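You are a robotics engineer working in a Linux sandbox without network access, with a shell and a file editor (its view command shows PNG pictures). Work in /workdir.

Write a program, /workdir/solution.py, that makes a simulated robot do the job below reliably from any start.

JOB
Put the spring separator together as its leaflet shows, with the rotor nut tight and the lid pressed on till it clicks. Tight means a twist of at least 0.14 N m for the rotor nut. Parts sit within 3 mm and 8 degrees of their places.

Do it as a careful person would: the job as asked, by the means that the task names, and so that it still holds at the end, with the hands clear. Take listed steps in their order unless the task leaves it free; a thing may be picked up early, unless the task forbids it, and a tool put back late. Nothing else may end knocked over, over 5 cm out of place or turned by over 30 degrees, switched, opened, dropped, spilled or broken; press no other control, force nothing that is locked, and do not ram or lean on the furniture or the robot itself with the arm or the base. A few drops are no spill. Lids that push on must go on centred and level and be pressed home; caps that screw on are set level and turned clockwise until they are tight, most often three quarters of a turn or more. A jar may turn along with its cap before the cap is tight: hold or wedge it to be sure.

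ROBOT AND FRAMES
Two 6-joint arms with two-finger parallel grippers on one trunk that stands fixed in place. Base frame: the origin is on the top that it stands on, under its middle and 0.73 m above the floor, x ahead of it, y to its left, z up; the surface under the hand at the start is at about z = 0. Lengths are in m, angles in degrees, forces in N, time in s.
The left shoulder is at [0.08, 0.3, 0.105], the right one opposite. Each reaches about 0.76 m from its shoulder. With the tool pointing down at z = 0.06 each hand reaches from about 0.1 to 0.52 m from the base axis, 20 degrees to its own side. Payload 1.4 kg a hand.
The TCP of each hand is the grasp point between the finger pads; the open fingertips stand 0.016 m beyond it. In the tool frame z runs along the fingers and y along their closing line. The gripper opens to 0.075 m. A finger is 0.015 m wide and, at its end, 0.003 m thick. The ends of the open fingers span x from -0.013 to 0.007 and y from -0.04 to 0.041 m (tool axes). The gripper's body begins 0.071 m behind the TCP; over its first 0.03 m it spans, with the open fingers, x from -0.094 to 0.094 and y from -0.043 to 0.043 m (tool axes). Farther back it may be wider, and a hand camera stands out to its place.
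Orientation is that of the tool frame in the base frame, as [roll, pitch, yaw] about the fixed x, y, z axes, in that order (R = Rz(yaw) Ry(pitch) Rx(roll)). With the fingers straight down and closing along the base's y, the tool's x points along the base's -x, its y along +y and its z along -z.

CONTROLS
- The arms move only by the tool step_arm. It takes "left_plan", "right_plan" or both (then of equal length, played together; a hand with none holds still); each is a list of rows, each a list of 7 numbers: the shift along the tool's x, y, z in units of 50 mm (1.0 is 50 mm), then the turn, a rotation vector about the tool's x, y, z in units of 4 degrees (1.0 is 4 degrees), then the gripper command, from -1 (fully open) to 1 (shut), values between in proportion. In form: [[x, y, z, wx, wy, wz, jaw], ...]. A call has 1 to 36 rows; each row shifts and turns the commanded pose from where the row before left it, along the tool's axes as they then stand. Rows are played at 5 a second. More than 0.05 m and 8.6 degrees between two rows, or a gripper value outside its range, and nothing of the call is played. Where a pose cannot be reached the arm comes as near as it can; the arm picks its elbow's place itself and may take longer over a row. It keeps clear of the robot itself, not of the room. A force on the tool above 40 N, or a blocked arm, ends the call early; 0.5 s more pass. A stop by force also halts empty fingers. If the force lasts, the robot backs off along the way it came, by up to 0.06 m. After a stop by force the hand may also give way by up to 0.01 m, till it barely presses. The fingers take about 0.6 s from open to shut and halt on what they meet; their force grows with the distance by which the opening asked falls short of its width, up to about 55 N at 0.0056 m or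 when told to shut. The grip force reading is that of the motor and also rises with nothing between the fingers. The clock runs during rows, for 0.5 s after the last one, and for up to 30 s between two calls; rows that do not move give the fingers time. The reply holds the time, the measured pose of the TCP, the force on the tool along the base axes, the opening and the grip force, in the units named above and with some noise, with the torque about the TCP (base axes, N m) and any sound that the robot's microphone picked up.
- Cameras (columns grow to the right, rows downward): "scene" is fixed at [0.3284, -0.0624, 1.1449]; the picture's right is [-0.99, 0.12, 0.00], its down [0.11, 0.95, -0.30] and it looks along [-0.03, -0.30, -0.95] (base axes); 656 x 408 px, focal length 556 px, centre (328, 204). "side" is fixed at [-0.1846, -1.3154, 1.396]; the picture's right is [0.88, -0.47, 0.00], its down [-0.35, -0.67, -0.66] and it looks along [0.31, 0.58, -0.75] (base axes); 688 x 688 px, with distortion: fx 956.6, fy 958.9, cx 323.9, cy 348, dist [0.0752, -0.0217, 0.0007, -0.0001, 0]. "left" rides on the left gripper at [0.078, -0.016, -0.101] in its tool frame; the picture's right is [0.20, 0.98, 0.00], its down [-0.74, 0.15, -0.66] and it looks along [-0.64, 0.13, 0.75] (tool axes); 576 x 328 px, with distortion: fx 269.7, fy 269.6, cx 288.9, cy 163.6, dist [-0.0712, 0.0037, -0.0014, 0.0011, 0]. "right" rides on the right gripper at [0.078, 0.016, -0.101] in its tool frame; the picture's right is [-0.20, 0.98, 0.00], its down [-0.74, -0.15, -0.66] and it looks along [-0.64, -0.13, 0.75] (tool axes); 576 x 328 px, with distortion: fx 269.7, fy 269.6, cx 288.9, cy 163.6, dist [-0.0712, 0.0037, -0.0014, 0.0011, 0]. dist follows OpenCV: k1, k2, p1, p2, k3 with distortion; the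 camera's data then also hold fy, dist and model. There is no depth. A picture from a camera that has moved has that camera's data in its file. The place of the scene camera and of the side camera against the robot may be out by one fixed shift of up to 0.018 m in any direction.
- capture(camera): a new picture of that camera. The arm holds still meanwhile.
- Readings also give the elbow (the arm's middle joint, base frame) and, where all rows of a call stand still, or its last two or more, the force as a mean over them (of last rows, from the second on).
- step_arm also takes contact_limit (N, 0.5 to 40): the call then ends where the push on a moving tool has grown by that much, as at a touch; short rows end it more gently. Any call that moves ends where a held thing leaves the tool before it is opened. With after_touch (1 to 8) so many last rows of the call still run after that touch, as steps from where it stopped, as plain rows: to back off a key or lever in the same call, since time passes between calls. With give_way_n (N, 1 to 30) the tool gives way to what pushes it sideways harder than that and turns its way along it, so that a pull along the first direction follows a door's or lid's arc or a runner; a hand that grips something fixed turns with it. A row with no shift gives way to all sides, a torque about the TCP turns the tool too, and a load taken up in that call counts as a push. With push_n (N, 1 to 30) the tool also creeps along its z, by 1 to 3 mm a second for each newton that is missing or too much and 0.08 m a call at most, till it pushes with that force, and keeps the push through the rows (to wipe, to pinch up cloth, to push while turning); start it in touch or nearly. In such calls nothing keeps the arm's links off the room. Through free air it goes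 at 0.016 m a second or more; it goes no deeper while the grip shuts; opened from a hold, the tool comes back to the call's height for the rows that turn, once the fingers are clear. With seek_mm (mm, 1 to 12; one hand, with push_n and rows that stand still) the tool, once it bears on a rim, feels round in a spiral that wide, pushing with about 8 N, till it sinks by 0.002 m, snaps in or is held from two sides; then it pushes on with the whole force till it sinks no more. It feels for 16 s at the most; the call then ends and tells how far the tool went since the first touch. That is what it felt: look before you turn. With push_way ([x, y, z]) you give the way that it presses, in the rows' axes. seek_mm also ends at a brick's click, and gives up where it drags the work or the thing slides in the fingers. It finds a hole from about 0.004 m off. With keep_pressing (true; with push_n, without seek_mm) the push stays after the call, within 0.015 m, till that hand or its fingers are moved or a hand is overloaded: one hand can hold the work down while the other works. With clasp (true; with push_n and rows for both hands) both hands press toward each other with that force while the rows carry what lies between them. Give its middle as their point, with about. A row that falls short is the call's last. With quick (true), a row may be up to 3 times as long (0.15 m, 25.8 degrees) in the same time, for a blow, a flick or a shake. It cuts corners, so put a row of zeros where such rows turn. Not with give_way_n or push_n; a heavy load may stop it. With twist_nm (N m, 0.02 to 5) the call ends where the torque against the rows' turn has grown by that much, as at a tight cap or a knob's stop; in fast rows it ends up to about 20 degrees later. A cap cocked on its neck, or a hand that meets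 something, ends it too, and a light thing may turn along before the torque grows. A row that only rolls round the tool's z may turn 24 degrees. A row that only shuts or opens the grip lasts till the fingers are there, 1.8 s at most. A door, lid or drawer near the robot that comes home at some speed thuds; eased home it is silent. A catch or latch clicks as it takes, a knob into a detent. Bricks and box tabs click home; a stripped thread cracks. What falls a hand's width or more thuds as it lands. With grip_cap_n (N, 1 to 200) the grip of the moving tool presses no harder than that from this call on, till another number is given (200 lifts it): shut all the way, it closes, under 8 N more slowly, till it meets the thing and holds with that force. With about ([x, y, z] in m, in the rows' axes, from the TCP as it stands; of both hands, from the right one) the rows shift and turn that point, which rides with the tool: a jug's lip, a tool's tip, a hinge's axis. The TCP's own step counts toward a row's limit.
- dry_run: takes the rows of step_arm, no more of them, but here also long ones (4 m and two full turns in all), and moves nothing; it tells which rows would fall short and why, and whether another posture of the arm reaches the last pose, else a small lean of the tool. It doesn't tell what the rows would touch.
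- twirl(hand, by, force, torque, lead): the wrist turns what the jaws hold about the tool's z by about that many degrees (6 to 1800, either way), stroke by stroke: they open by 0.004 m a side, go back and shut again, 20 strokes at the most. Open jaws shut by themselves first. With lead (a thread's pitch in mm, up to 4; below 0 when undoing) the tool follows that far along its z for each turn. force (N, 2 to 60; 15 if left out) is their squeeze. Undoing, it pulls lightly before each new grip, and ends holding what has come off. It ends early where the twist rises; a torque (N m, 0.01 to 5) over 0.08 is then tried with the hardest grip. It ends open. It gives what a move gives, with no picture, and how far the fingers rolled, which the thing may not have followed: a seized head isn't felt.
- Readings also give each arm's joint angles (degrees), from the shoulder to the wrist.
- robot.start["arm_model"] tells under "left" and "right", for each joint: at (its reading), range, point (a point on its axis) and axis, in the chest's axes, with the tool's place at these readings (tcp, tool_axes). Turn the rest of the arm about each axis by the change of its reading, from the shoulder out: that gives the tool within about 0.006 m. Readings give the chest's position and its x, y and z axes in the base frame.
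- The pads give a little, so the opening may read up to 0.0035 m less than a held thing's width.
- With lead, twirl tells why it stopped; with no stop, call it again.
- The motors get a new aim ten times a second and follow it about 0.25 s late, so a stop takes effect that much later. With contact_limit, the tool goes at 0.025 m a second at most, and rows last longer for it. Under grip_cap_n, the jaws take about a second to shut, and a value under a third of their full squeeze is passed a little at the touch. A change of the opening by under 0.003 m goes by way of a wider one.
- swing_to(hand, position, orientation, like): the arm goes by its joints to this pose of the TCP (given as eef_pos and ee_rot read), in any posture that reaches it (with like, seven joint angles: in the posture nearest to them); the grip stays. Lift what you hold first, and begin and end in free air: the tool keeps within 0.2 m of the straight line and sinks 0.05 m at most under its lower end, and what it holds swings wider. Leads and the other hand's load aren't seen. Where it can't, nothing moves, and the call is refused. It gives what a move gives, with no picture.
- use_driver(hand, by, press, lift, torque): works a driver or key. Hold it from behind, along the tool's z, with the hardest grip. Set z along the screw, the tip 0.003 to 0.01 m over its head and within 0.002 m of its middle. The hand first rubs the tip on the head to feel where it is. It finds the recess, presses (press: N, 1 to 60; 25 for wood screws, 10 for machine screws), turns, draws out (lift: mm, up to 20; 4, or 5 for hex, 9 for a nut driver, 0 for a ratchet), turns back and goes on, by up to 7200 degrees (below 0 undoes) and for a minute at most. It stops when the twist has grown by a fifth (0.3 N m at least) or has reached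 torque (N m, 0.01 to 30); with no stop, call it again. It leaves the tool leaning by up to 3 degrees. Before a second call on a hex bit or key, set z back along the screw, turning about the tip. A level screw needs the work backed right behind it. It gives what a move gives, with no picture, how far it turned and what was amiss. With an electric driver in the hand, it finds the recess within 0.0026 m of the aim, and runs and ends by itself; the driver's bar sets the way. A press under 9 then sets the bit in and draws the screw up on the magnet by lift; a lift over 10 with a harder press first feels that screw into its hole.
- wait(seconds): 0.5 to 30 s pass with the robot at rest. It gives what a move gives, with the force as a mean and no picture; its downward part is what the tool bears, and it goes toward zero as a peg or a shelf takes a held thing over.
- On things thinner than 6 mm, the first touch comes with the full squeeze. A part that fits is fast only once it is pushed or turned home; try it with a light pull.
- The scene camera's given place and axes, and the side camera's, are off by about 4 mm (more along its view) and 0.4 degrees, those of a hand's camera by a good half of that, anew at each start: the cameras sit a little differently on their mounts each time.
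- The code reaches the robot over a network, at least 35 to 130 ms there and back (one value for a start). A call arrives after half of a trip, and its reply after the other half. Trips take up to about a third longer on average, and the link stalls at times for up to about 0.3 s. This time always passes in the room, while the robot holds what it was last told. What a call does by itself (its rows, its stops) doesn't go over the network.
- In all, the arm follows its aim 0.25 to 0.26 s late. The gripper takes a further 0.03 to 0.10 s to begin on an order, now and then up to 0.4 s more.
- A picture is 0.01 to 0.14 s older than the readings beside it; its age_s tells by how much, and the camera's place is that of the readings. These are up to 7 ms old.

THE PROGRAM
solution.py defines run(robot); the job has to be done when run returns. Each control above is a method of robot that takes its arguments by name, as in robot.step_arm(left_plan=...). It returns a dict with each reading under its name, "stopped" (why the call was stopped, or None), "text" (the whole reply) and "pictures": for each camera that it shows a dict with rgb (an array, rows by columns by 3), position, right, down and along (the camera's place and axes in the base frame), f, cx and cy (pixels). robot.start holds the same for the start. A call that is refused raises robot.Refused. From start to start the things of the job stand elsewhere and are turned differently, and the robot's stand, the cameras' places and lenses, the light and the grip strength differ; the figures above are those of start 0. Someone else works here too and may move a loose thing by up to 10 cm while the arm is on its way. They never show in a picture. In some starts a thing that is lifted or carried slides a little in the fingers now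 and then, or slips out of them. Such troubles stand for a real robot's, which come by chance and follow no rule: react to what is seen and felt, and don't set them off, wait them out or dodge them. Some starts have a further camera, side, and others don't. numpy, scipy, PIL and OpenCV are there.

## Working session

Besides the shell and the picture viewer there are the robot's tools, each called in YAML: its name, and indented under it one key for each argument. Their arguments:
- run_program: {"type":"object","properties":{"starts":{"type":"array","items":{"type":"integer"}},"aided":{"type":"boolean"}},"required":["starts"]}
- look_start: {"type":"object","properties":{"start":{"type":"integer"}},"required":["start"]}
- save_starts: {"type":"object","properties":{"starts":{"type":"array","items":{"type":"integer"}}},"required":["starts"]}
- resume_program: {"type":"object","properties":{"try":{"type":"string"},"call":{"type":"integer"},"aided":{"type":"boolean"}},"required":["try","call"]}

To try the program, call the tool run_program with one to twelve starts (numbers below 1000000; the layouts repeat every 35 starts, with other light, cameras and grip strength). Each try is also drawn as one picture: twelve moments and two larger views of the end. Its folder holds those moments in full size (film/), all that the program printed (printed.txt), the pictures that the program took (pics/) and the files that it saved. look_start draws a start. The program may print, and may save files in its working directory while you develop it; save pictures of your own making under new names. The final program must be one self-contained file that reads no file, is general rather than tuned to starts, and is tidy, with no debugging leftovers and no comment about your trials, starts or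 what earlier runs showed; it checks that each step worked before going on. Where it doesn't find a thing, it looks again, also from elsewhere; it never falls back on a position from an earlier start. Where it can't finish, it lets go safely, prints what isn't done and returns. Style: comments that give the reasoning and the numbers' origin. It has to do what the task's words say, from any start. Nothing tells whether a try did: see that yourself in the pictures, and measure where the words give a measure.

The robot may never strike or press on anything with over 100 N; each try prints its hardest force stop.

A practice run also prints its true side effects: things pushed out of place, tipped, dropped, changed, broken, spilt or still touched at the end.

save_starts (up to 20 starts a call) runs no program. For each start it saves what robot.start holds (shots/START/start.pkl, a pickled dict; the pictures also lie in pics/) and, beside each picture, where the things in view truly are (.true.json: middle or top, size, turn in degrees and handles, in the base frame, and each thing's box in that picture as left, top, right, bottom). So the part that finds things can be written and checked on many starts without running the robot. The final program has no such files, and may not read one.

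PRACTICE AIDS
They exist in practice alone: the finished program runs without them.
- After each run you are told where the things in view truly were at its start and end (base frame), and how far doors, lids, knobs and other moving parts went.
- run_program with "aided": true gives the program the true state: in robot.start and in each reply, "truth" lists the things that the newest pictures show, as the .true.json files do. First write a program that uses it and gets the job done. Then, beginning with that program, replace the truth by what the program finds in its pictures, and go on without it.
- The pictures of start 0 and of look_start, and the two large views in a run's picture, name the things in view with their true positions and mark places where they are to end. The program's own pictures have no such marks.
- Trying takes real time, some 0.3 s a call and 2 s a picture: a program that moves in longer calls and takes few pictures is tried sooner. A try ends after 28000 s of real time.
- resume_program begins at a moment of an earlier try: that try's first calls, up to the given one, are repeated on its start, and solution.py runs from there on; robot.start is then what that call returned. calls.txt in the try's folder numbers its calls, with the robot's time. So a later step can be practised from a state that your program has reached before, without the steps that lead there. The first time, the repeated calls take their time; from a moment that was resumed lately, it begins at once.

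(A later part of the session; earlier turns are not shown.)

run_program:
  starts: [53,64,46,50,44,55,35,60]
  aided: true

```text
start 53: the program ran to its end; ended at 748 s after 500 calls; force stops 0; side effects: none; picture: runs/027_start53/film.png
truly, at the start (base frame, m): catch cup middle [0.445, -0.296, 0.028], turned -70.0 degrees; orange rotor middle [0.189, -0.192, 0.013], turned -117.0 degrees; separator drum middle [0.363, -0.14, 0.031], turned 103.0 degrees; chute gate middle [0.359, -0.38, 0.013], turned -12.0 degrees; feed hopper middle [0.429, -0.453, 0.023], turned 149.0 degrees; rotor nut middle [0.216, -0.296, 0.007], turned 91.0 degrees; drum lid middle [0.18, -0.462, 0.014], turned 117.0 degrees; return spring middle [0.358, 0.438, 0.025], turned 90.0 degrees; thumb nut middle [0.373, 0.153, 0.007], turned 90.0 degrees; brass die middle [0.243, 0.273, 0.008], turned -84.0 degrees; gate rest middle [0.238, -0.352, 0.007], turned 0.0 degrees; press ram middle [0.448, 0.473, 0.045], turned -95.0 degrees; spring separator leaflet middle [0.623, -0.312, 0.133], turned -89.0 degrees; press bridge middle [0.463, 0.118, 0.006], turned -86.0 degrees; hand press leaflet middle [0.632, 0.288, 0.133], turned -90.0 degrees; palm knob middle [0.283, 0.128, 0.015], turned 90.0 degrees
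truly, at the end (base frame, m): catch cup middle [0.348, -0.381, 0.034], turned -115.0 degrees; orange rotor middle [0.348, -0.282, 0.086], turned -180.0 degrees; separator drum middle [0.347, -0.314, 0.101], turned -90.0 degrees; chute gate middle [0.319, -0.522, 0.006], turned -150.0 degrees; feed hopper middle [0.429, -0.453, 0.023], turned 149.0 degrees; rotor nut middle [0.348, -0.282, 0.106], turned 103.0 degrees; drum lid middle [0.18, -0.462, 0.014], turned 117.0 degrees; brass die middle [0.243, 0.273, 0.008], turned -84.0 degrees; palm knob middle [0.283, 0.128, 0.015], turned 90.0 degrees; return spring middle [0.358, 0.438, 0.025], turned 90.0 degrees; thumb nut middle [0.373, 0.153, 0.007], turned 90.0 degrees; return spring middle [0.343, 0.508, 0.025], turned 160.0 degrees; thumb nut middle [0.383, 0.083, 0.007], turned 90.0 degrees; press ram middle [0.448, 0.473, 0.045], turned -95.0 degrees; gate rest middle [0.238, -0.352, 0.007], turned 0.0 degrees; press bridge middle [0.463, 0.118, 0.006], turned -86.0 degrees
Setback: the drum slipped out
Setback: the chute gate cannot be put there as it is held
Setback: the chute gate cannot be put there as it is held
Setback: the gate does not go in
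Setback: the chute gate cannot be put there as it is held
Setback: the chute gate cannot be put there as it is held
Setback: the chute gate cannot be put there as it is held
Setback: the chute gate cannot be put there as it is held
Setback: the chute gate cannot be put there as it is held
Not fitted: chute gate, lid, hopper
calls 500 real 909 cpu 102

start 64: the program ran to its end; ended at 575 s after 349 calls; force stops 0; side effects: none; picture: runs/027_start64/film.png
truly, at the start (base frame, m): catch cup middle [0.248, -0.143, 0.028], turned 46.0 degrees; orange rotor middle [0.216, -0.046, 0.013], turned -98.0 degrees; separator drum middle [0.454, -0.137, 0.031], turned -86.0 degrees; chute gate middle [0.136, -0.32, 0.006], turned 81.0 degrees; feed hopper middle [0.425, -0.494, 0.023], turned -38.0 degrees; rotor nut middle [0.168, -0.191, 0.007], turned -45.0 degrees; drum lid middle [0.185, -0.443, 0.014], turned 71.0 degrees; thumb nut middle [0.373, 0.253, 0.007], turned 90.0 degrees; press bridge middle [0.463, 0.218, 0.006], turned -86.0 degrees; thumb nut middle [0.383, 0.183, 0.007], turned 90.0 degrees; palm knob middle [0.283, 0.228, 0.015], turned 90.0 degrees; brass die middle [0.243, 0.373, 0.008], turned -84.0 degrees; hand press leaflet middle [0.632, 0.388, 0.133], turned -90.0 degrees; return spring middle [0.358, 0.538, 0.025], turned 90.0 degrees; press ram middle [0.448, 0.573, 0.045], turned -95.0 degrees; gate rest middle [0.238, -0.252, 0.007], turned 0.0 degrees
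truly, at the end (base frame, m): catch cup middle [0.348, -0.28, 0.034], turned -54.0 degrees; orange rotor middle [0.348, -0.182, 0.086], turned -90.0 degrees; separator drum middle [0.347, -0.213, 0.101], turned -90.0 degrees; chute gate middle [0.346, -0.25, 0.118], turned 90.0 degrees; feed hopper middle [0.347, -0.182, 0.16], turned -61.0 degrees; rotor nut middle [0.348, -0.182, 0.106], turned 74.0 degrees; drum lid middle [0.348, -0.181, 0.139], turned 180.0 degrees; return spring middle [0.358, 0.538, 0.025], turned 90.0 degrees; brass die middle [0.243, 0.373, 0.008], turned -84.0 degrees; press ram middle [0.448, 0.573, 0.045], turned -95.0 degrees; gate rest middle [0.238, -0.252, 0.007], turned 0.0 degrees; palm knob middle [0.283, 0.228, 0.015], turned 90.0 degrees; thumb nut middle [0.373, 0.253, 0.007], turned 90.0 degrees
Setback: the catch cup is not where it was
The separator is put together.
calls 349 real 685 cpu 52

start 46: the program ran to its end; ended at 307 s after 150 calls; force stops 0; side effects: none; picture: runs/027_start46/film.png
truly, at the start (base frame, m): catch cup middle [0.311, -0.34, 0.028], turned 161.0 degrees; orange rotor middle [0.234, 0.098, 0.013], turned -109.0 degrees; separator drum middle [0.379, -0.009, 0.031], turned -79.0 degrees; chute gate middle [0.241, -0.12, 0.007], turned 0.0 degrees; feed hopper middle [0.31, -0.228, 0.023], turned 43.0 degrees; rotor nut middle [0.018, -0.163, 0.007], turned -44.0 degrees; drum lid middle [0.096, -0.143, 0.014], turned -6.0 degrees; press bridge middle [0.413, 0.318, 0.006], turned -86.0 degrees; thumb nut middle [0.333, 0.283, 0.007], turned 90.0 degrees; thumb nut middle [0.323, 0.353, 0.007], turned 90.0 degrees; palm knob middle [0.233, 0.328, 0.015],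 turned 90.0 degrees; spring separator leaflet middle [0.582, -0.122, 0.133], turned -90.0 degrees; hand press leaflet middle [0.582, 0.488, 0.133], turned -90.0 degrees; gate rest middle [0.188, -0.152, 0.007], turned 0.0 degrees; brass die middle [0.193, 0.473, 0.008], turned -84.0 degrees; return spring middle [0.308, 0.638, 0.025], turned 90.0 degrees
truly, at the end (base frame, m): catch cup middle [0.297, -0.18, 0.034], turned 86.0 degrees; orange rotor middle [0.298, -0.082, 0.086], turned -90.0 degrees; separator drum middle [0.379, -0.009, 0.031], turned -79.0 degrees; chute gate middle [0.241, -0.12, 0.007], turned 0.0 degrees; feed hopper middle [0.144, 0.017, 0.023], turned -17.0 degrees; rotor nut middle [-0.036, -0.123, 0.007], turned 111.0 degrees; drum lid middle [0.099, -0.143, 0.014], turned -5.0 degrees; brass die middle [0.193, 0.473, 0.008], turned -84.0 degrees; return spring middle [0.308, 0.638, 0.025], turned 90.0 degrees; palm knob middle [0.233, 0.328, 0.015], turned 90.0 degrees; thumb nut middle [0.323, 0.353, 0.007], turned 90.0 degrees; press ram middle [0.398, 0.673, 0.045], turned -95.0 degrees; thumb nut middle [0.333, 0.283, 0.007], turned 90.0 degrees; press bridge middle [0.413, 0.318, 0.006], turned -86.0 degrees; hand press leaflet middle [0.582, 0.488, 0.133], turned -90.0 degrees
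Setback: the rotor nut slipped out
Setback: the rotor nut slipped out
Setback: there is no way to grasp the rotor nut
Setback: there is no way to grasp the rotor nut
Setback: there is no way to grasp the rotor nut
Setback: there is no way to grasp the rotor nut
Setback: there is no way to grasp the rotor nut
Setback: there is no way to grasp the rotor nut
Setback: there is no way to grasp the rotor nut
Not fitted: rotor nut, drum, chute gate, lid, hopper
calls 150 real 380 cpu 84

start 50: the program ran to its end; ended at 769 s after 443 calls; force stops 0; side effects: none; picture: runs/027_start50/film.png
truly, at the start (base frame, m): catch cup middle [0.465, -0.116, 0.028], turned -157.0 degrees; orange rotor middle [0.276, 0.071, 0.013], turned -131.0 degrees; separator drum middle [0.406, 0.109, 0.031], turned 110.0 degrees; chute gate middle [0.225, -0.258, 0.006], turned 48.0 degrees; feed hopper middle [0.427, -0.275, 0.023], turned 54.0 degrees; rotor nut middle [0.589, 0.131, 0.007], turned 46.0 degrees; drum lid middle [0.119, -0.143, 0.014], turned 157.0 degrees; thumb nut middle [0.383, 0.283, 0.007], turned 90.0 degrees; thumb nut middle [0.373, 0.353, 0.007], turned 90.0 degrees; press bridge middle [0.463, 0.318, 0.006], turned -86.0 degrees; palm knob middle [0.283, 0.328, 0.015], turned 90.0 degrees; gate rest middle [0.238, -0.152, 0.007], turned 0.0 degrees; brass die middle [0.243, 0.473, 0.008], turned -84.0 degrees; spring separator leaflet middle [0.632, -0.122, 0.133], turned -90.0 degrees; hand press leaflet middle [0.632, 0.488, 0.133], turned -90.0 degrees; return spring middle [0.358, 0.638, 0.025], turned 90.0 degrees
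truly, at the end (base frame, m): catch cup middle [0.348, -0.179, 0.034], turned -142.0 degrees; orange rotor middle [0.348, -0.082, 0.086], turned 179.0 degrees; separator drum middle [0.348, -0.114, 0.101], turned -90.0 degrees; chute gate middle [0.348, -0.151, 0.118], turned 89.0 degrees; feed hopper middle [0.349, -0.083, 0.16], turned 99.0 degrees; rotor nut middle [0.348, -0.082, 0.106], turned 67.0 degrees; drum lid middle [0.349, -0.082, 0.139], turned -147.0 degrees; brass die middle [0.243, 0.473, 0.008], turned -84.0 degrees; return spring middle [0.358, 0.638, 0.025], turned 90.0 degrees; return spring middle [0.343, 0.708, 0.025], turned 160.0 degrees; palm knob middle [0.283, 0.328, 0.015], turned 90.0 degrees; thumb nut middle [0.373, 0.353, 0.007], turned 90.0 degrees; press ram middle [0.448, 0.673, 0.045], turned -95.0 degrees; thumb nut middle [0.383, 0.283, 0.007], turned 90.0 degrees
Setback: the rotor nut is not where it was
Setback: the lid slipped out
The separator is put together.
calls 443 real 899 cpu 78

start 44: the program ran to its end; ended at 675 s after 399 calls; force stops 0; side effects: none; picture: runs/027_start44/film.png
truly, at the start (base frame, m): catch cup middle [0.321, -0.253, 0.028], turned -46.0 degrees; orange rotor middle [0.182, 0.175, 0.013], turned -94.0 degrees; separator drum middle [0.387, 0.064, 0.031], turned -1.0 degrees; chute gate middle [0.42, -0.022, 0.006], turned -150.0 degrees; feed hopper middle [0.118, 0.041, 0.023], turned 135.0 degrees; rotor nut middle [0.358, 0.146, 0.007], turned 141.0 degrees; drum lid middle [0.18, -0.199, 0.014], turned 129.0 degrees; thumb nut middle [0.333, 0.333, 0.007], turned 90.0 degrees; press bridge middle [0.413, 0.368, 0.006], turned -86.0 degrees; thumb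 nut middle [0.323, 0.403, 0.007], turned 90.0 degrees; palm knob middle [0.233, 0.378, 0.015], turned 90.0 degrees; spring separator leaflet middle [0.582, -0.072, 0.133], turned -90.0 degrees; hand press leaflet middle [0.582, 0.538, 0.133], turned -90.0 degrees; gate rest middle [0.188, -0.102, 0.007], turned 0.0 degrees; brass die middle [0.193, 0.523, 0.008], turned -84.0 degrees; return spring middle [0.308, 0.688, 0.025], turned 90.0 degrees
truly, at the end (base frame, m): catch cup middle [0.297, -0.13, 0.034], turned -137.0 degrees; orange rotor middle [0.298, -0.032, 0.086], turned -90.0 degrees; separator drum middle [0.297, -0.064, 0.101], turned -91.0 degrees; chute gate middle [0.296, -0.101, 0.118], turned 89.0 degrees; feed hopper middle [0.298, -0.032, 0.16], turned 43.0 degrees; rotor nut middle [0.298, -0.032, 0.106], turned 144.0 degrees; drum lid middle [0.298, -0.032, 0.139], turned -173.0 degrees; brass die middle [0.193, 0.523, 0.008], turned -84.0 degrees; palm knob middle [0.233, 0.378, 0.015], turned 90.0 degrees; thumb nut middle [0.323, 0.403, 0.007], turned 90.0 degrees; thumb nut middle [0.333, 0.333, 0.007], turned 90.0 degrees; press bridge middle [0.413, 0.368, 0.006], turned -86.0 degrees; hand press leaflet middle [0.582, 0.538, 0.133], turned -90.0 degrees
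Setback: there is no way to grasp the rotor nut
Setback: the rotor nut wants a second look
The separator is put together.
calls 399 real 799 cpu 92

start 55: the program ran to its end; ended at 721 s after 340 calls; force stops 0; side effects: none; picture: runs/027_start55/film.png
truly, at the start (base frame, m): catch cup middle [0.449, -0.346, 0.028], turned -114.0 degrees; orange rotor middle [0.468, -0.155, 0.013], turned -108.0 degrees; separator drum middle [0.32, -0.087, 0.031], turned -130.0 degrees; chute gate middle [0.173, -0.221, 0.006], turned 84.0 degrees; feed hopper middle [0.352, -0.334, 0.023], turned -146.0 degrees; rotor nut middle [0.138, -0.375, 0.007], turned 114.0 degrees; drum lid middle [0.239, -0.352, 0.014], turned -72.0 degrees; thumb nut middle [0.373, 0.253, 0.007], turned 90.0 degrees; press bridge middle [0.463, 0.218, 0.006], turned -86.0 degrees; thumb nut middle [0.383, 0.183, 0.007], turned 90.0 degrees; palm knob middle [0.283, 0.228, 0.015], turned 90.0 degrees; gate rest middle [0.238, -0.252, 0.007], turned 0.0 degrees; brass die middle [0.243, 0.373, 0.008], turned -84.0 degrees; spring separator leaflet middle [0.632, -0.222, 0.133], turned -90.0 degrees; hand press leaflet middle [0.632, 0.388, 0.133], turned -90.0 degrees; return spring middle [0.358, 0.538, 0.025], turned 90.0 degrees
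truly, at the end (base frame, m): catch cup middle [0.348, -0.279, 0.034], turned -100.0 degrees; orange rotor middle [0.348, -0.182, 0.086], turned 0.0 degrees; separator drum middle [0.207, -0.126, 0.031], turned -104.0 degrees; chute gate middle [0.173, -0.221, 0.006], turned 84.0 degrees; feed hopper middle [0.329, -0.392, 0.023], turned -146.0 degrees; rotor nut middle [0.348, -0.182, 0.106], turned -159.0 degrees; drum lid middle [0.239, -0.352, 0.014], turned -72.0 degrees; return spring middle [0.343, 0.608, 0.025], turned 160.0 degrees; return spring middle [0.358, 0.538, 0.025], turned 90.0 degrees; brass die middle [0.243, 0.373, 0.008], turned -84.0 degrees; press ram middle [0.448, 0.573, 0.045], turned -95.0 degrees; gate rest middle [0.238, -0.252, 0.007], turned 0.0 degrees; palm knob middle [0.283, 0.228, 0.015], turned 90.0 degrees; thumb nut middle [0.373, 0.253, 0.007], turned 90.0 degrees
Setback: the hopper is not where it was
Setback: the drum slipped out
Setback: there is no way to grasp the drum
Setback: there is no way to grasp the drum
Setback: there is no way to grasp the drum
Setback: there is no way to grasp the drum
Setback: the drum is nowhere to be seen
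Setback: there is no way to grasp the drum
Setback: there is no way to grasp the drum
Setback: there is no way to grasp the drum
Not fitted: drum, chute gate, lid, hopper
calls 340 real 892 cpu 194

start 35: the program ran to its end; ended at 578 s after 359 calls; force stops 0; side effects: none; picture: runs/027_start35/film.png
truly, at the start (base frame, m): catch cup middle [0.354, -0.258, 0.028], turned 173.0 degrees; orange rotor middle [0.219, -0.215, 0.013], turned 24.0 degrees; separator drum middle [0.46, -0.164, 0.031], turned 78.0 degrees; chute gate middle [0.439, -0.363, 0.006], turned -162.0 degrees; feed hopper middle [0.401, -0.587, 0.023], turned -177.0 degrees; rotor nut middle [0.157, -0.422, 0.007], turned 117.0 degrees; drum lid middle [0.188, -0.567, 0.014], turned -117.0 degrees; return spring middle [0.358, 0.338, 0.025], turned 90.0 degrees; press ram middle [0.448, 0.373, 0.045], turned -95.0 degrees; return spring middle [0.343, 0.408, 0.025], turned 160.0 degrees; brass die middle [0.243, 0.173, 0.008], turned -84.0 degrees; hand press leaflet middle [0.632, 0.188, 0.133], turned -90.0 degrees; thumb nut middle [0.373, 0.053, 0.007], turned 90.0 degrees; gate rest middle [0.238, -0.452, 0.007], turned 0.0 degrees; press bridge middle [0.463, 0.018, 0.006], turned -86.0 degrees; palm knob middle [0.283, 0.028, 0.015], turned 90.0 degrees
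truly, at the end (base frame, m): catch cup middle [0.349, -0.48, 0.034], turned 128.0 degrees; orange rotor middle [0.348, -0.382, 0.086], turned -90.0 degrees; separator drum middle [0.348, -0.414, 0.101], turned -90.0 degrees; chute gate middle [0.348, -0.449, 0.118], turned -91.0 degrees; feed hopper middle [0.348, -0.382, 0.16], turned -162.0 degrees; rotor nut middle [0.348, -0.382, 0.106], turned -29.0 degrees; drum lid middle [0.348, -0.382, 0.139], turned -13.0 degrees; return spring middle [0.358, 0.338, 0.025], turned 90.0 degrees; brass die middle [0.243, 0.173, 0.008], turned -84.0 degrees; return spring middle [0.343, 0.408, 0.025], turned 160.0 degrees; gate rest middle [0.238, -0.452, 0.007], turned 0.0 degrees; press ram middle [0.448, 0.373, 0.045], turned -95.0 degrees; palm knob middle [0.283, 0.028, 0.015], turned 90.0 degrees; thumb nut middle [0.373, 0.053, 0.007], turned 90.0 degrees; thumb nut middle [0.383, -0.017, 0.007], turned 90.0 degrees; press bridge middle [0.463, 0.018, 0.006], turned -86.0 degrees
The separator is put together.
calls 359 real 692 cpu 44

start 60: the program ran to its end; ended at 564 s after 368 calls; force stops 0; side effects: none; picture: runs/027_start60/film.png
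truly, at the start (base frame, m): catch cup middle [0.304, 0.0, 0.028], turned 120.0 degrees; orange rotor middle [0.185, -0.131, 0.013], turned -112.0 degrees; separator drum middle [0.455, -0.054, 0.031], turned -86.0 degrees; chute gate middle [0.405, 0.075, 0.006], turned -149.0 degrees; feed hopper middle [0.429, -0.468, 0.023], turned 109.0 degrees; rotor nut middle [0.337, -0.114, 0.007], turned 22.0 degrees; drum lid middle [0.18, -0.384, 0.014], turned 41.0 degrees; thumb nut middle [0.373, 0.253, 0.007], turned 90.0 degrees; press bridge middle [0.463, 0.218, 0.006], turned -86.0 degrees; thumb nut middle [0.383, 0.183, 0.007], turned 90.0 degrees; palm knob middle [0.283, 0.228, 0.015], turned 90.0 degrees; brass die middle [0.243, 0.373, 0.008], turned -84.0 degrees; hand press leaflet middle [0.632, 0.388, 0.133], turned -90.0 degrees; return spring middle [0.358, 0.538, 0.025], turned 90.0 degrees; press ram middle [0.448, 0.573, 0.045], turned -95.0 degrees; gate rest middle [0.238, -0.252, 0.007], turned 0.0 degrees
truly, at the end (base frame, m): catch cup middle [0.348, -0.281, 0.034], turned -121.0 degrees; orange rotor middle [0.348, -0.182, 0.086], turned 180.0 degrees; separator drum middle [0.347, -0.213, 0.101], turned -90.0 degrees; chute gate middle [0.348, -0.249, 0.118], turned 90.0 degrees; feed hopper middle [0.348, -0.18, 0.16], turned 137.0 degrees; rotor nut middle [0.348, -0.182, 0.106], turned 48.0 degrees; drum lid middle [0.348, -0.181, 0.139], turned 56.0 degrees; return spring middle [0.358, 0.538, 0.025], turned 90.0 degrees; brass die middle [0.243, 0.373, 0.008], turned -84.0 degrees; press ram middle [0.448, 0.573, 0.045], turned -95.0 degrees; palm knob middle [0.283, 0.228, 0.015], turned 90.0 degrees; thumb nut middle [0.373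, 0.253, 0.007], turned 90.0 degrees; thumb nut middle [0.383, 0.183, 0.007], turned 90.0 degrees; hand press leaflet middle [0.632, 0.388, 0.133], turned -90.0 degrees; press bridge middle [0.463, 0.218, 0.006], turned -86.0 degrees; gate rest middle [0.238, -0.252, 0.007], turned 0.0 degrees
Setback: the rotor nut wants a second look
The separator is put together.
calls 368 real 671 cpu 42
```

```bash
cd /workdir; ls; wc src/*.py; ls runs | tail -12
```

```text
dev
pics
runs
shots
solution.py
src
src_ctx4
src_ctx5
src_ctx6
src_ctx7
src_ctx8
start0
    97    376   2818 src/p1_math.py
   205   1355   9571 src/p2_shapes.py
   274   2011  15511 src/p3_view.py
   332   2245  16893 src/p4_arm.py
   196   1307  10100 src/p5_world.py
   213   1655  13409 src/p6_look.py
   346   2669  20845 src/p7_plan.py
   549   2955  26500 src/p8_work.py
    90    451   3956 src/p9_debug.py
  2302  15024 119603 total
026_start42
026_start46
026_start53
026_start64
027_start35
027_start44
027_start46
027_start50
027_start53
027_start55
027_start60
027_start64
```

```bash
cd /workdir; cat src/p7_plan.py
```

```text
# ---------------------------------------------------------------- getting about

ROOMY = 40     # clearances beyond this are all the same
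CRUISE = 72    # a hand travels this high: over the tallest loose part (62), wherever it has been moved to
RISE = 30      # and lifts it this far straight up
SHOVE = 60     # how far the fingers go to push a part out of a corner; the first 14 mm are air
NUT_GAP = 36   # the opening between two strokes: 6 mm a side


class Planner:
    """Finds postures and ways that keep an arm clear of everything known."""

    def __init__(self, world):
        self.world = world

    def scene(self, fitted=(), gone=()):
        """Where everything is, or would be with these parts fitted and those out of the way."""
        places = {thing: (thing.pose, thing.seated) for thing in self.world.things}
        places.update({part: (part.place, True) for part in fitted if not part.seated})
        return {thing: place for thing, place in places.items() if thing not in gone}

    def clearance(self, arm, joints, scene=None, gap=None):
        """For each posture, the least distance of the arm, load and all, from anything else.

        With a `gap` it is for grasping, once the other arm is home. The table and what is
        assembled are known so well that a fingertip's millimetre from them then counts as 3.5.
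        """
        hand = arm.outside() if gap is None else arm.hand(gap)
        links, fixed = arm.link_balls(joints), arm.chain.carriers < 2
        points = np.concatenate([apply(arm.tool(joints), hand[:, :3]), links[:, ~fixed]], 1)
        radii = np.r_[hand[:, 3], arm.chain.radii[~fixed]]
        scale = np.where(radii == 0, 1 if gap is None else 3.5, 1)
        # The table stands in a corner, with walls 380 mm behind the base and 860 mm left of it.
        # Another kit takes up its left end, from about half a metre on, with posts 120 mm tall.
        base = self.world.base
        back, left = (points[..., i] + radii - (base.pose[i, 3] if base.spot else np.inf) for i in (0, 1))
        room = np.min([scale * (points[..., 2] - radii - 125 * (left > 450)), 380 - back, 860 - left], (0, 2), initial=ROOMY)
        for barred in arm.barred:
            room[np.abs(joints - barred)[:, :5].max(1) < 5] = 0
        # The robot itself: the post, the other arm, and this arm's own foot and upper arm.
        some = (radii > 0) | (np.arange(len(radii)) % 8 == 0)
        other = self.world.other(arm)
        balls = np.vstack([POLE, other.balls(other.joints if gap is None else other.home)[2 * len(FINGER):]])
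        balls[len(POLE):, 3] += 12  # the robot itself won't bring its arms closer
        apart = cdist(points[:, some].reshape(-1, 3), balls[:, :3]) - balls[:, 3]
        room = np.minimum(room, (apart.min(1).reshape(len(room), -1) - radii[some]).min(1))
        # It stops a hand 8 mm from its own upper arm, and its plate is solid up to the first joint.
        close = np.flatnonzero((hand[:, 2] < -20) | (np.arange(len(hand)) % 8 == 0))
        own = length(points[:, close, None] - links[:, None, fixed]) - arm.chain.radii[fixed] - radii[close, None]
        room = np.minimum(room, own.min((1, 2)) - 5)
        for foot in (arm.foot, other.foot):
            outside = length(np.maximum(np.abs(points[:, close] - foot) - PLATE, 0)) - radii[close]
            room = np.minimum(room, outside.min(1))
        for thing, (place, seated) in (scene or self.scene()).items():
            padding = radii + 5 * (thing in self.world.leaflets)  # these are seen only from afar
            shape, local, weight = thing.shape, apply(inverse(place), points), scale ** seated
            within = room[:, None] / weight + padding
            row, column = np.nonzero(np.max([np.abs(local[..., i] - shape.middle[i]) - shape.size[i] / 2
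                                             for i in range(3)], 0) < within)
            apart = shape.distance(local[row, column], within[row, column]) - padding[column]
            np.minimum.at(room, row, apart * weight[column])
        return room

    def way(self, arm, goal):
        """The readings, row by row, of a short and clear way to the goal.

        It is the cheapest path over stops above both ends. A leg is checked only once it
        is part of such a path, and then costs the more, the more room it lacks.
        """
        ends, hand = np.array([arm.aim, goal]), arm.outside()
        tools = arm.tool(ends)

        def room(postures):
            lowest = (apply(arm.tool(postures), hand[:, :3])[..., 2] - hand[:, 3]).min(1)
            return np.c_[lowest, self.clearance(arm, postures)]

        def lack(postures):
            far = length(arm.tool(postures)[:, None, :3, 3] - tools[:, :3, 3])
            wanted = (at_ends + far[..., None] * [0.5, 0.3] - 3).min(1).clip(None, [CRUISE, 25])
            lacking = (wanted - room(postures)).clip(0)
            return np.where(lacking[:, 1] > 0.6 * wanted[:, 1].clip(0), np.inf, lacking @ [0.25, 1])

        at_ends = room(ends)  # near its ends a way can't have much more room than they have
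        backed = [shift(far * Z) @ tools for far in (35, 80)] + [tools @ shift(-far * Z) for far in (35, 80)]
        stops = [ends - [0, lift, 0, 0, 0, 0] for lift in (8, 18, 32)] + [arm.joints_for(arm.eased(T)) for T in backed]
        stops += [[(swing, *bend, roll) for swing in (*ends[:, 0], ends[:, 0].mean(), ends[:, 0].mean() / 2)
                   for bend in (DRAWN_IN, UPRIGHT) for roll in ends[:, 5]]]
        stops = np.vstack(stops)
        stops = stops[arm.chain.margin(stops) > 0]
        stops = np.vstack([ends, stops[lack(stops) < 10]])
        costs = 5 + (np.abs(stops[:, None] - stops) * [1, 1, 1, 1, 0.5, 0.2]).max(-1)
        checked = set()
        while True:
            before, route = dijkstra(costs, indices=0, return_predecessors=True)[1], [1]
            if before[1] < 0:
                arm.barred.append(goal)
                raise Setback('there is no clear way for the %s arm' % arm.name)
            while route[0]:
                route.insert(0, before[route[0]])
            legs = list(zip(route, route[1:]))
            new = [leg for leg in legs if leg not in checked]
            if not new:
                log('way', arm.name, len(checked), len(stops), route, '%.1f' % max(lack(arm.joint_line(stops[a], stops[b], 15)).max() for a, b in legs))
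                return np.vstack([arm.joint_line(stops[a], stops[b]) for a, b in legs])
            a, b = new[0]
            costs[a, b] += 20 * lack(arm.joint_line(stops[a], stops[b], 15)).max()
            checked.add((a, b))

    def vantages(self, arm, target, distances, least=20, lean=20):
        """Postures from which the hand's camera has the target between the picture's edge and the fingertips."""
        heading = np.degrees(np.arctan2(*(target - arm.foot)[1::-1]))
        leans = motion([(0, 0, 0, aside, -out, 0) for out in range(60, -lean, -15) for aside in range(-lean, lean + 1, 20)])
        turns = turn(Z, heading) @ leans[:, None] @ turn(Z, np.arange(-120, 121, 20)) @ DOWN
        spots = apply(arm.eye, np.outer(distances, unit(np.array([0, -0.3, 1]))))
        joints = arm.joints_for((shift(target) @ turns[:, :, None] @ shift(-spots)).reshape(-1, 4, 4))
        joints = joints[arm.chain.margin(joints) > 3]
        eyes, tips = arm.camera(joints, arm.errors)[:, :3, 3], arm.tool(joints)[:, :3, 3]
        joints = joints[(angle_between(unit(eyes - target), Z) < 55) & (tips[:, 2] > CRUISE + TIP)]
        return joints[self.clearance(arm, joints) > least] if len(joints) else joints

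    def sight(self, arm, postures, target):
        """For each posture, by how much the camera's line to the target misses the things that stand about."""
        eyes = arm.camera(postures, arm.errors)[:, :3, 3]
        points = (target + (eyes - target)[:, None] * np.linspace(0.1, 0.8, 22)[:, None]).reshape(-1, 3)
        apart = [thing.distance(points).reshape(len(eyes), -1).min(1)
                 for thing in self.world.things if length(thing.middle - target) > 8]
        return np.min(apart, 0, initial=ROOMY)

    def free_spots(self, part, shun=None):
        """Places on the table with room for the part and a hand, the best first. Around the base there is table."""
        world = self.world
        spots = TABLE_GRID[(length(TABLE_GRID - world.base.middle * [1, 1, 0]) < 220) & (TABLE_GRID[:, 0] > 130)]
        astray = [other.let_downs[-1] for other in world.parts if other.let_downs and not other.spot and other is not part]
        for point in astray + [shun] * (shun is not None):
            spots = spots[length((spots - point)[:, :2]) > 170]
        room = np.full(len(spots), np.inf)
        for thing in world.things:
            if thing is not part:
                points = apply(thing.pose, thing.shape.points[::3])
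                room = np.minimum(room, length(spots[:, None, :2] - points[:, :2]).min(1))
                room[thing.distance(spots + 3 * Z) < 0] = 0
        room -= max(20, *part.shape.size / 2)
        merit = np.minimum(room, 60) - 0.15 * np.abs(length(spots - world.main.foot) - 340)
        best = []
        for i in np.argsort(-merit):
            if room[i] > 10 and all(length(spots[i] - other) > 70 for other in best):
                best.append(spots[i])
        return best[:5]

    def free_places(self, part, rests, shun=None):
        """These ways of lying, at those spots."""
        for spot, lies in product(self.free_spots(part, shun), rests):
            middle = apply(lies, part.shape.middle[None])[0] * [1, 1, 0]
            for yaw in range(0, 360, 30) if part.period or abs(lies[2, 2]) < 0.99 else [0]:
                yield shift(spot) @ turn(Z, yaw) @ shift(-middle) @ lies

    def strokes(self, arm, nut, height, tool):
        """The longest clockwise run of turns, 8 degrees apart, for a hand at `tool` in the frame of the nut on its stud."""
        yaws = np.arange(360, -360, -8)
        joints = arm.joints_for(nut.place @ shift(height * Z) @ turn(Z, yaws) @ tool)
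        able = arm.chain.margin(joints) > 1.5
        if able.any():
            able[able] = self.clearance(arm, joints[able], self.scene(gone=[nut]), NUT_GAP) > 2.5
        return max(np.split(yaws, np.flatnonzero(~able)), key=len)[1:]

    def ease(self, part, scene):
        """The least cost of just picking the part up."""
        cost = np.inf
        for arm in self.world.arms:
            if cost > 30:
                cost = min(cost, Station(self, arm, part, scene, part.pose).carry()[0])
        return cost

    def errand(self, part, direct=True, shun=None):
        """The best next move for a part, or None.

        Where no grasp serves both ends, the part is set down on the way, better placed or turned.
        """
        main, now = self.world.main, self.scene()
        then = self.scene(fitted=self.world.parts[:self.world.parts.index(part)])
        goal = Station(self, main, part, then)
        cost, hold = Station(self, main, part, now, part.pose).carry(goal) if direct else (np.inf, None)
        best = cost - 15, hold and Errand(main, part, hold, None)  # 15 for the risk of handling it twice
        if cost < 45:
            return best[1]
        # What is upside down comes up by way of its side; the gate on its narrow side offers its broad faces.
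        rests = part.rests[:2 if part.pose[2, 2] < -0.9 or part is self.world.gate else 1]
        stops = [Station(self, main, part, then, place) for place in self.free_places(part, rests, shun)]
        for arm in sorted(self.world.arms, key=lambda arm: arm is not main):
            here, untried, handover = Station(self, arm, part, now, part.pose), list(stops), 30 * (arm is not main)
            least = here.carry()[0] + handover + 8  # a gain of under 8 isn't worth the search
            for _ in stops[:30]:
                stop = min(untried, key=lambda stop: stop.bounds(goal).min())
                untried.remove(stop)
                if least + stop.bounds(goal).min() < best[0] and least + stop.carry(goal)[0] < best[0]:
                    cost, hold = here.carry(Station(self, arm, part, now, stop.place))
                    cost += handover + stop.carry(goal)[0]
                    if cost < best[0]:
                        best = cost, Errand(arm, part, hold, stop.place)
        log('errand', part.name, '%.0f' % best[0])
        return best[1]

    def shove(self, part):
        """For a flat part that no grasp reaches: how to push it, with shut fingers, to where one does; or None."""
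        world, arm, scene = self.world, self.world.main, self.scene()
        points = apply(part.pose, part.shape.points)
        if points[:, 2].max() > 30:
            return None  # it would topple
        sole = points[points[:, 2] < points[:, 2].min() + 1.5].mean(0) * [1, 1, 0]
        leans = motion([(0, 0, 0, x, y, 0) for x in range(-30, 31, 15) for y in range(-30, 31, 15)])
        turns = (leans[:, None] @ turn(Z, range(0, 360, 30)) @ DOWN).reshape(-1, 4, 4) @ shift([-TIP_MIDDLE, 0, -TIP])
        best = np.inf, None
        for way in turn(Z, range(0, 360, 30))[:, :3, 0]:
            places = shift(np.outer([15, 30, SHOVE - 14], way)) @ part.pose
            swept = apply(places, part.shape.points[::4]).reshape(-1, 3)
            if world.overlaps(part, places[-1]) or any(
                    thing.distance(swept).min() < 2 for thing in world.things if thing is not part):
                continue
            tools = shift(sole + way * (((points - sole) @ way).min() - 14) + 5.5 * Z) @ turns
            joints = arm.joints_for(np.stack([arm.drawn_back(tools), tools, shift(SHOVE * way) @ tools], 1))
            able = arm.chain.margin(joints).min(1) > 3
            if able.any():
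                room = np.min([self.clearance(arm, joints[able, i], self.scene(gone=[part] * (i == 2)), 0)
                               for i in range(3)], 0)
                cost = 200 / max(room.max(), 1) + Station(self, arm, part, scene, places[-1]).carry()[0]
                if room.max() > 4 and cost < best[0]:
                    best = cost, Shove(arm, part, tools[able][room.argmax()], SHOVE * way)
        log('shove', part.name, best[0], best[1] and best[1].by)
        return best[1]

    def next_move(self, part):
        """What to do next so as to fit this part, and without shutting in a later one."""
        parts = self.world.parts
        loose = [other for other in parts if other.spot and not other.seated and other is not part]
        first, direct = part, not part.spot.propped  # laid flat first, its tilt is known
        for other in loose:
            rest = [thing for thing in loose if thing is not other]
            in_seat = part.shape.distance(apply(inverse(part.place) @ other.pose, other.shape.points)).min() < 4
            afterwards = self.ease(other, self.scene([part], rest))
            if in_seat or afterwards > 25 and afterwards > self.ease(other, self.scene(gone=rest + [part])) + 6:
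                first, direct = other, False
                break
        errand = self.errand(first, direct) or self.shove(first)
        if errand:
            return errand
        # Loose parts may be in the hand's way: move the one whose absence helps most, or else the nearest.
        others = [other for other in loose + [part] if other is not first]
        if self.ease(first, self.scene(gone=others)) + 10 < self.ease(first, self.scene()):
            blocker = min(others, key=lambda other: (round(min(self.ease(first, self.scene(gone=[other])), 99) / 10),
                                                     length(other.middle - first.middle)))
            errand = self.errand(blocker, False, shun=first.middle)
        errand = errand or not direct and self.errand(part)
        if not errand:
            first.lost(first.pose)  # perhaps it was seen wrongly
            for arm in self.world.arms:
                arm.barred.clear()
            raise Setback('there is no way to grasp the ' + first.name)
        return errand


class Hold(NamedTuple):
    grasp: Grasp
    turned: np.ndarray  # the turn of the part that makes no difference
    gap: float          # how far to open


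class Errand(NamedTuple):
    arm: Arm
    part: Part
    hold: Hold
    stop: np.ndarray  # where to set it down; None for its seat


class Shove(NamedTuple):
    arm: Arm
    part: Part
    tool: np.ndarray  # where the hand begins
    by: np.ndarray


class Station:
    """The ways in which an arm can hold a part at one place: by each grasp, at each turn that makes no difference."""

    def __init__(self, planner, arm, part, scene, stop=None, grasps=None):
        """`stop` is where the part lies or is to be set down; None stands for its seat."""
        place, rise, slants = (part.place, part.over, part.slants) if stop is None else (stop, RISE, SQUARE)
        if part.spot and stop is part.pose and abs(stop[2, 2]) < 0.5:
            slants = turn(Z, [0, -12, 12])  # a lying part may be picked up with the hand canted; the pads set it square
        self.planner, self.arm = planner, arm
        self.place, self.scene = place, {thing: where for thing, where in scene.items() if thing is not part}
        self.grasps, self.known = grasps or part.grasps, {}
        self.own = np.array([grasp.cost for grasp in self.grasps])
        self.turns = (part.turns[:, None] @ slants).reshape(-1, 4, 4)
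        tools = place @ self.turns @ np.array([grasp.pose for grasp in self.grasps])[:, None]
        self.rough = np.full(tools.shape[:2], np.inf)      # the costs, but for clearance
        self.joints = np.zeros(tools.shape[:2] + (5, 6))   # at the part, drawn back from it, and with it lifted
        # Fingers that point down, more or less, stay off the table and can get there.
        hand = arm.hand(self.grasps[0].width)
        able = tools[..., 2, 2] < -0.4
        able[able] = (tools[able][:, 2] @ np.c_[hand[:, :3], np.ones(len(hand))].T - hand[:, 3]).min(1) > 0.7
        if able.any():
            able[able] = arm.chain.margin(arm.joints_for(tools[able])) > -2
        if able.any():
            tools = tools[able][:, None]
            drawn = arm.eased(tools @ shift(np.outer([0, 0.4, 1], -BACK * Z)), TIP * Z)
            lifted = arm.eased(shift(np.outer([0.4, 1], rise * Z)) @ tools, (inverse(tools) @ place)[..., :3, 3])
            stops = np.concatenate([drawn, lifted], 1)
            self.joints[able] = arm.joints_for(stops)
            margin = arm.chain.margin(self.joints[able]).min(1)
            tipped = length(twist_of(inverse(tools) @ stops[:, [0, -1]])[..., 3:])
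            awkward = 0.1 * angle_between(tools[:, 0, :3, 2], -Z) + 0.3 * np.abs(90 - angle_between(tools[:, 0, :3, 1], Z))
            self.rough[able] = np.where(margin > 1, 40 / np.clip(margin, 3, 20) + awkward + tipped @ [3, 1], np.inf)
        self.rough += np.tile((5 if stop is None else 3) * length(twist_of(slants)[:, 3:]), len(part.turns))
        self.least = self.rough.min(1) + 3  # what each grasp costs here at least

    def best(self, index):
        """The least cost of one grasp here, clearance included, and the hold that has it."""
        if index not in self.known:
            grasp, best = self.grasps[index], (np.inf, None)
            for play, extra in ((16, 0), (8, 8)):  # a narrow opening asks for a surer aim
                gap, able = min(grasp.width + play, WIDEST), np.flatnonzero(self.rough[index] + extra + 3 < best[0])
                room = np.full(len(able), np.inf)
                for stops in self.joints[index].swapaxes(0, 1):
                    if len(able):
                        room = np.minimum(room, self.planner.clearance(self.arm, stops[able], self.scene, gap))
                        able, room = able[room > 2.5], room[room > 2.5]
                costs = self.rough[index, able] + extra + 60 / np.minimum(room, 20)
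                if costs.min(initial=np.inf) < best[0]:
                    best = costs.min(), Hold(grasp, self.turns[able[costs.argmin()]], gap)
            self.known[index], self.least[index] = best, best[0]
        return self.known[index]

    def bounds(self, goal=None):
        """For each grasp, the least that it can cost to take the part from here (to the goal)."""
        return self.own + self.least + (goal.least if goal else 0)

    def carry(self, goal=None):
        """The least cost of taking the part from here (to the goal), and the hold for it."""
        bounds, best = self.bounds(goal), (np.inf, None)
        for index in np.argsort(bounds):
            if bounds[index] >= best[0] - 3:
                break
            cost = self.own[index] + (goal.best(index)[0] if goal else 0)
            if cost < best[0] and cost + self.best(index)[0] < best[0]:
                best = cost + self.best(index)[0], self.best(index)[1]
        return best
```

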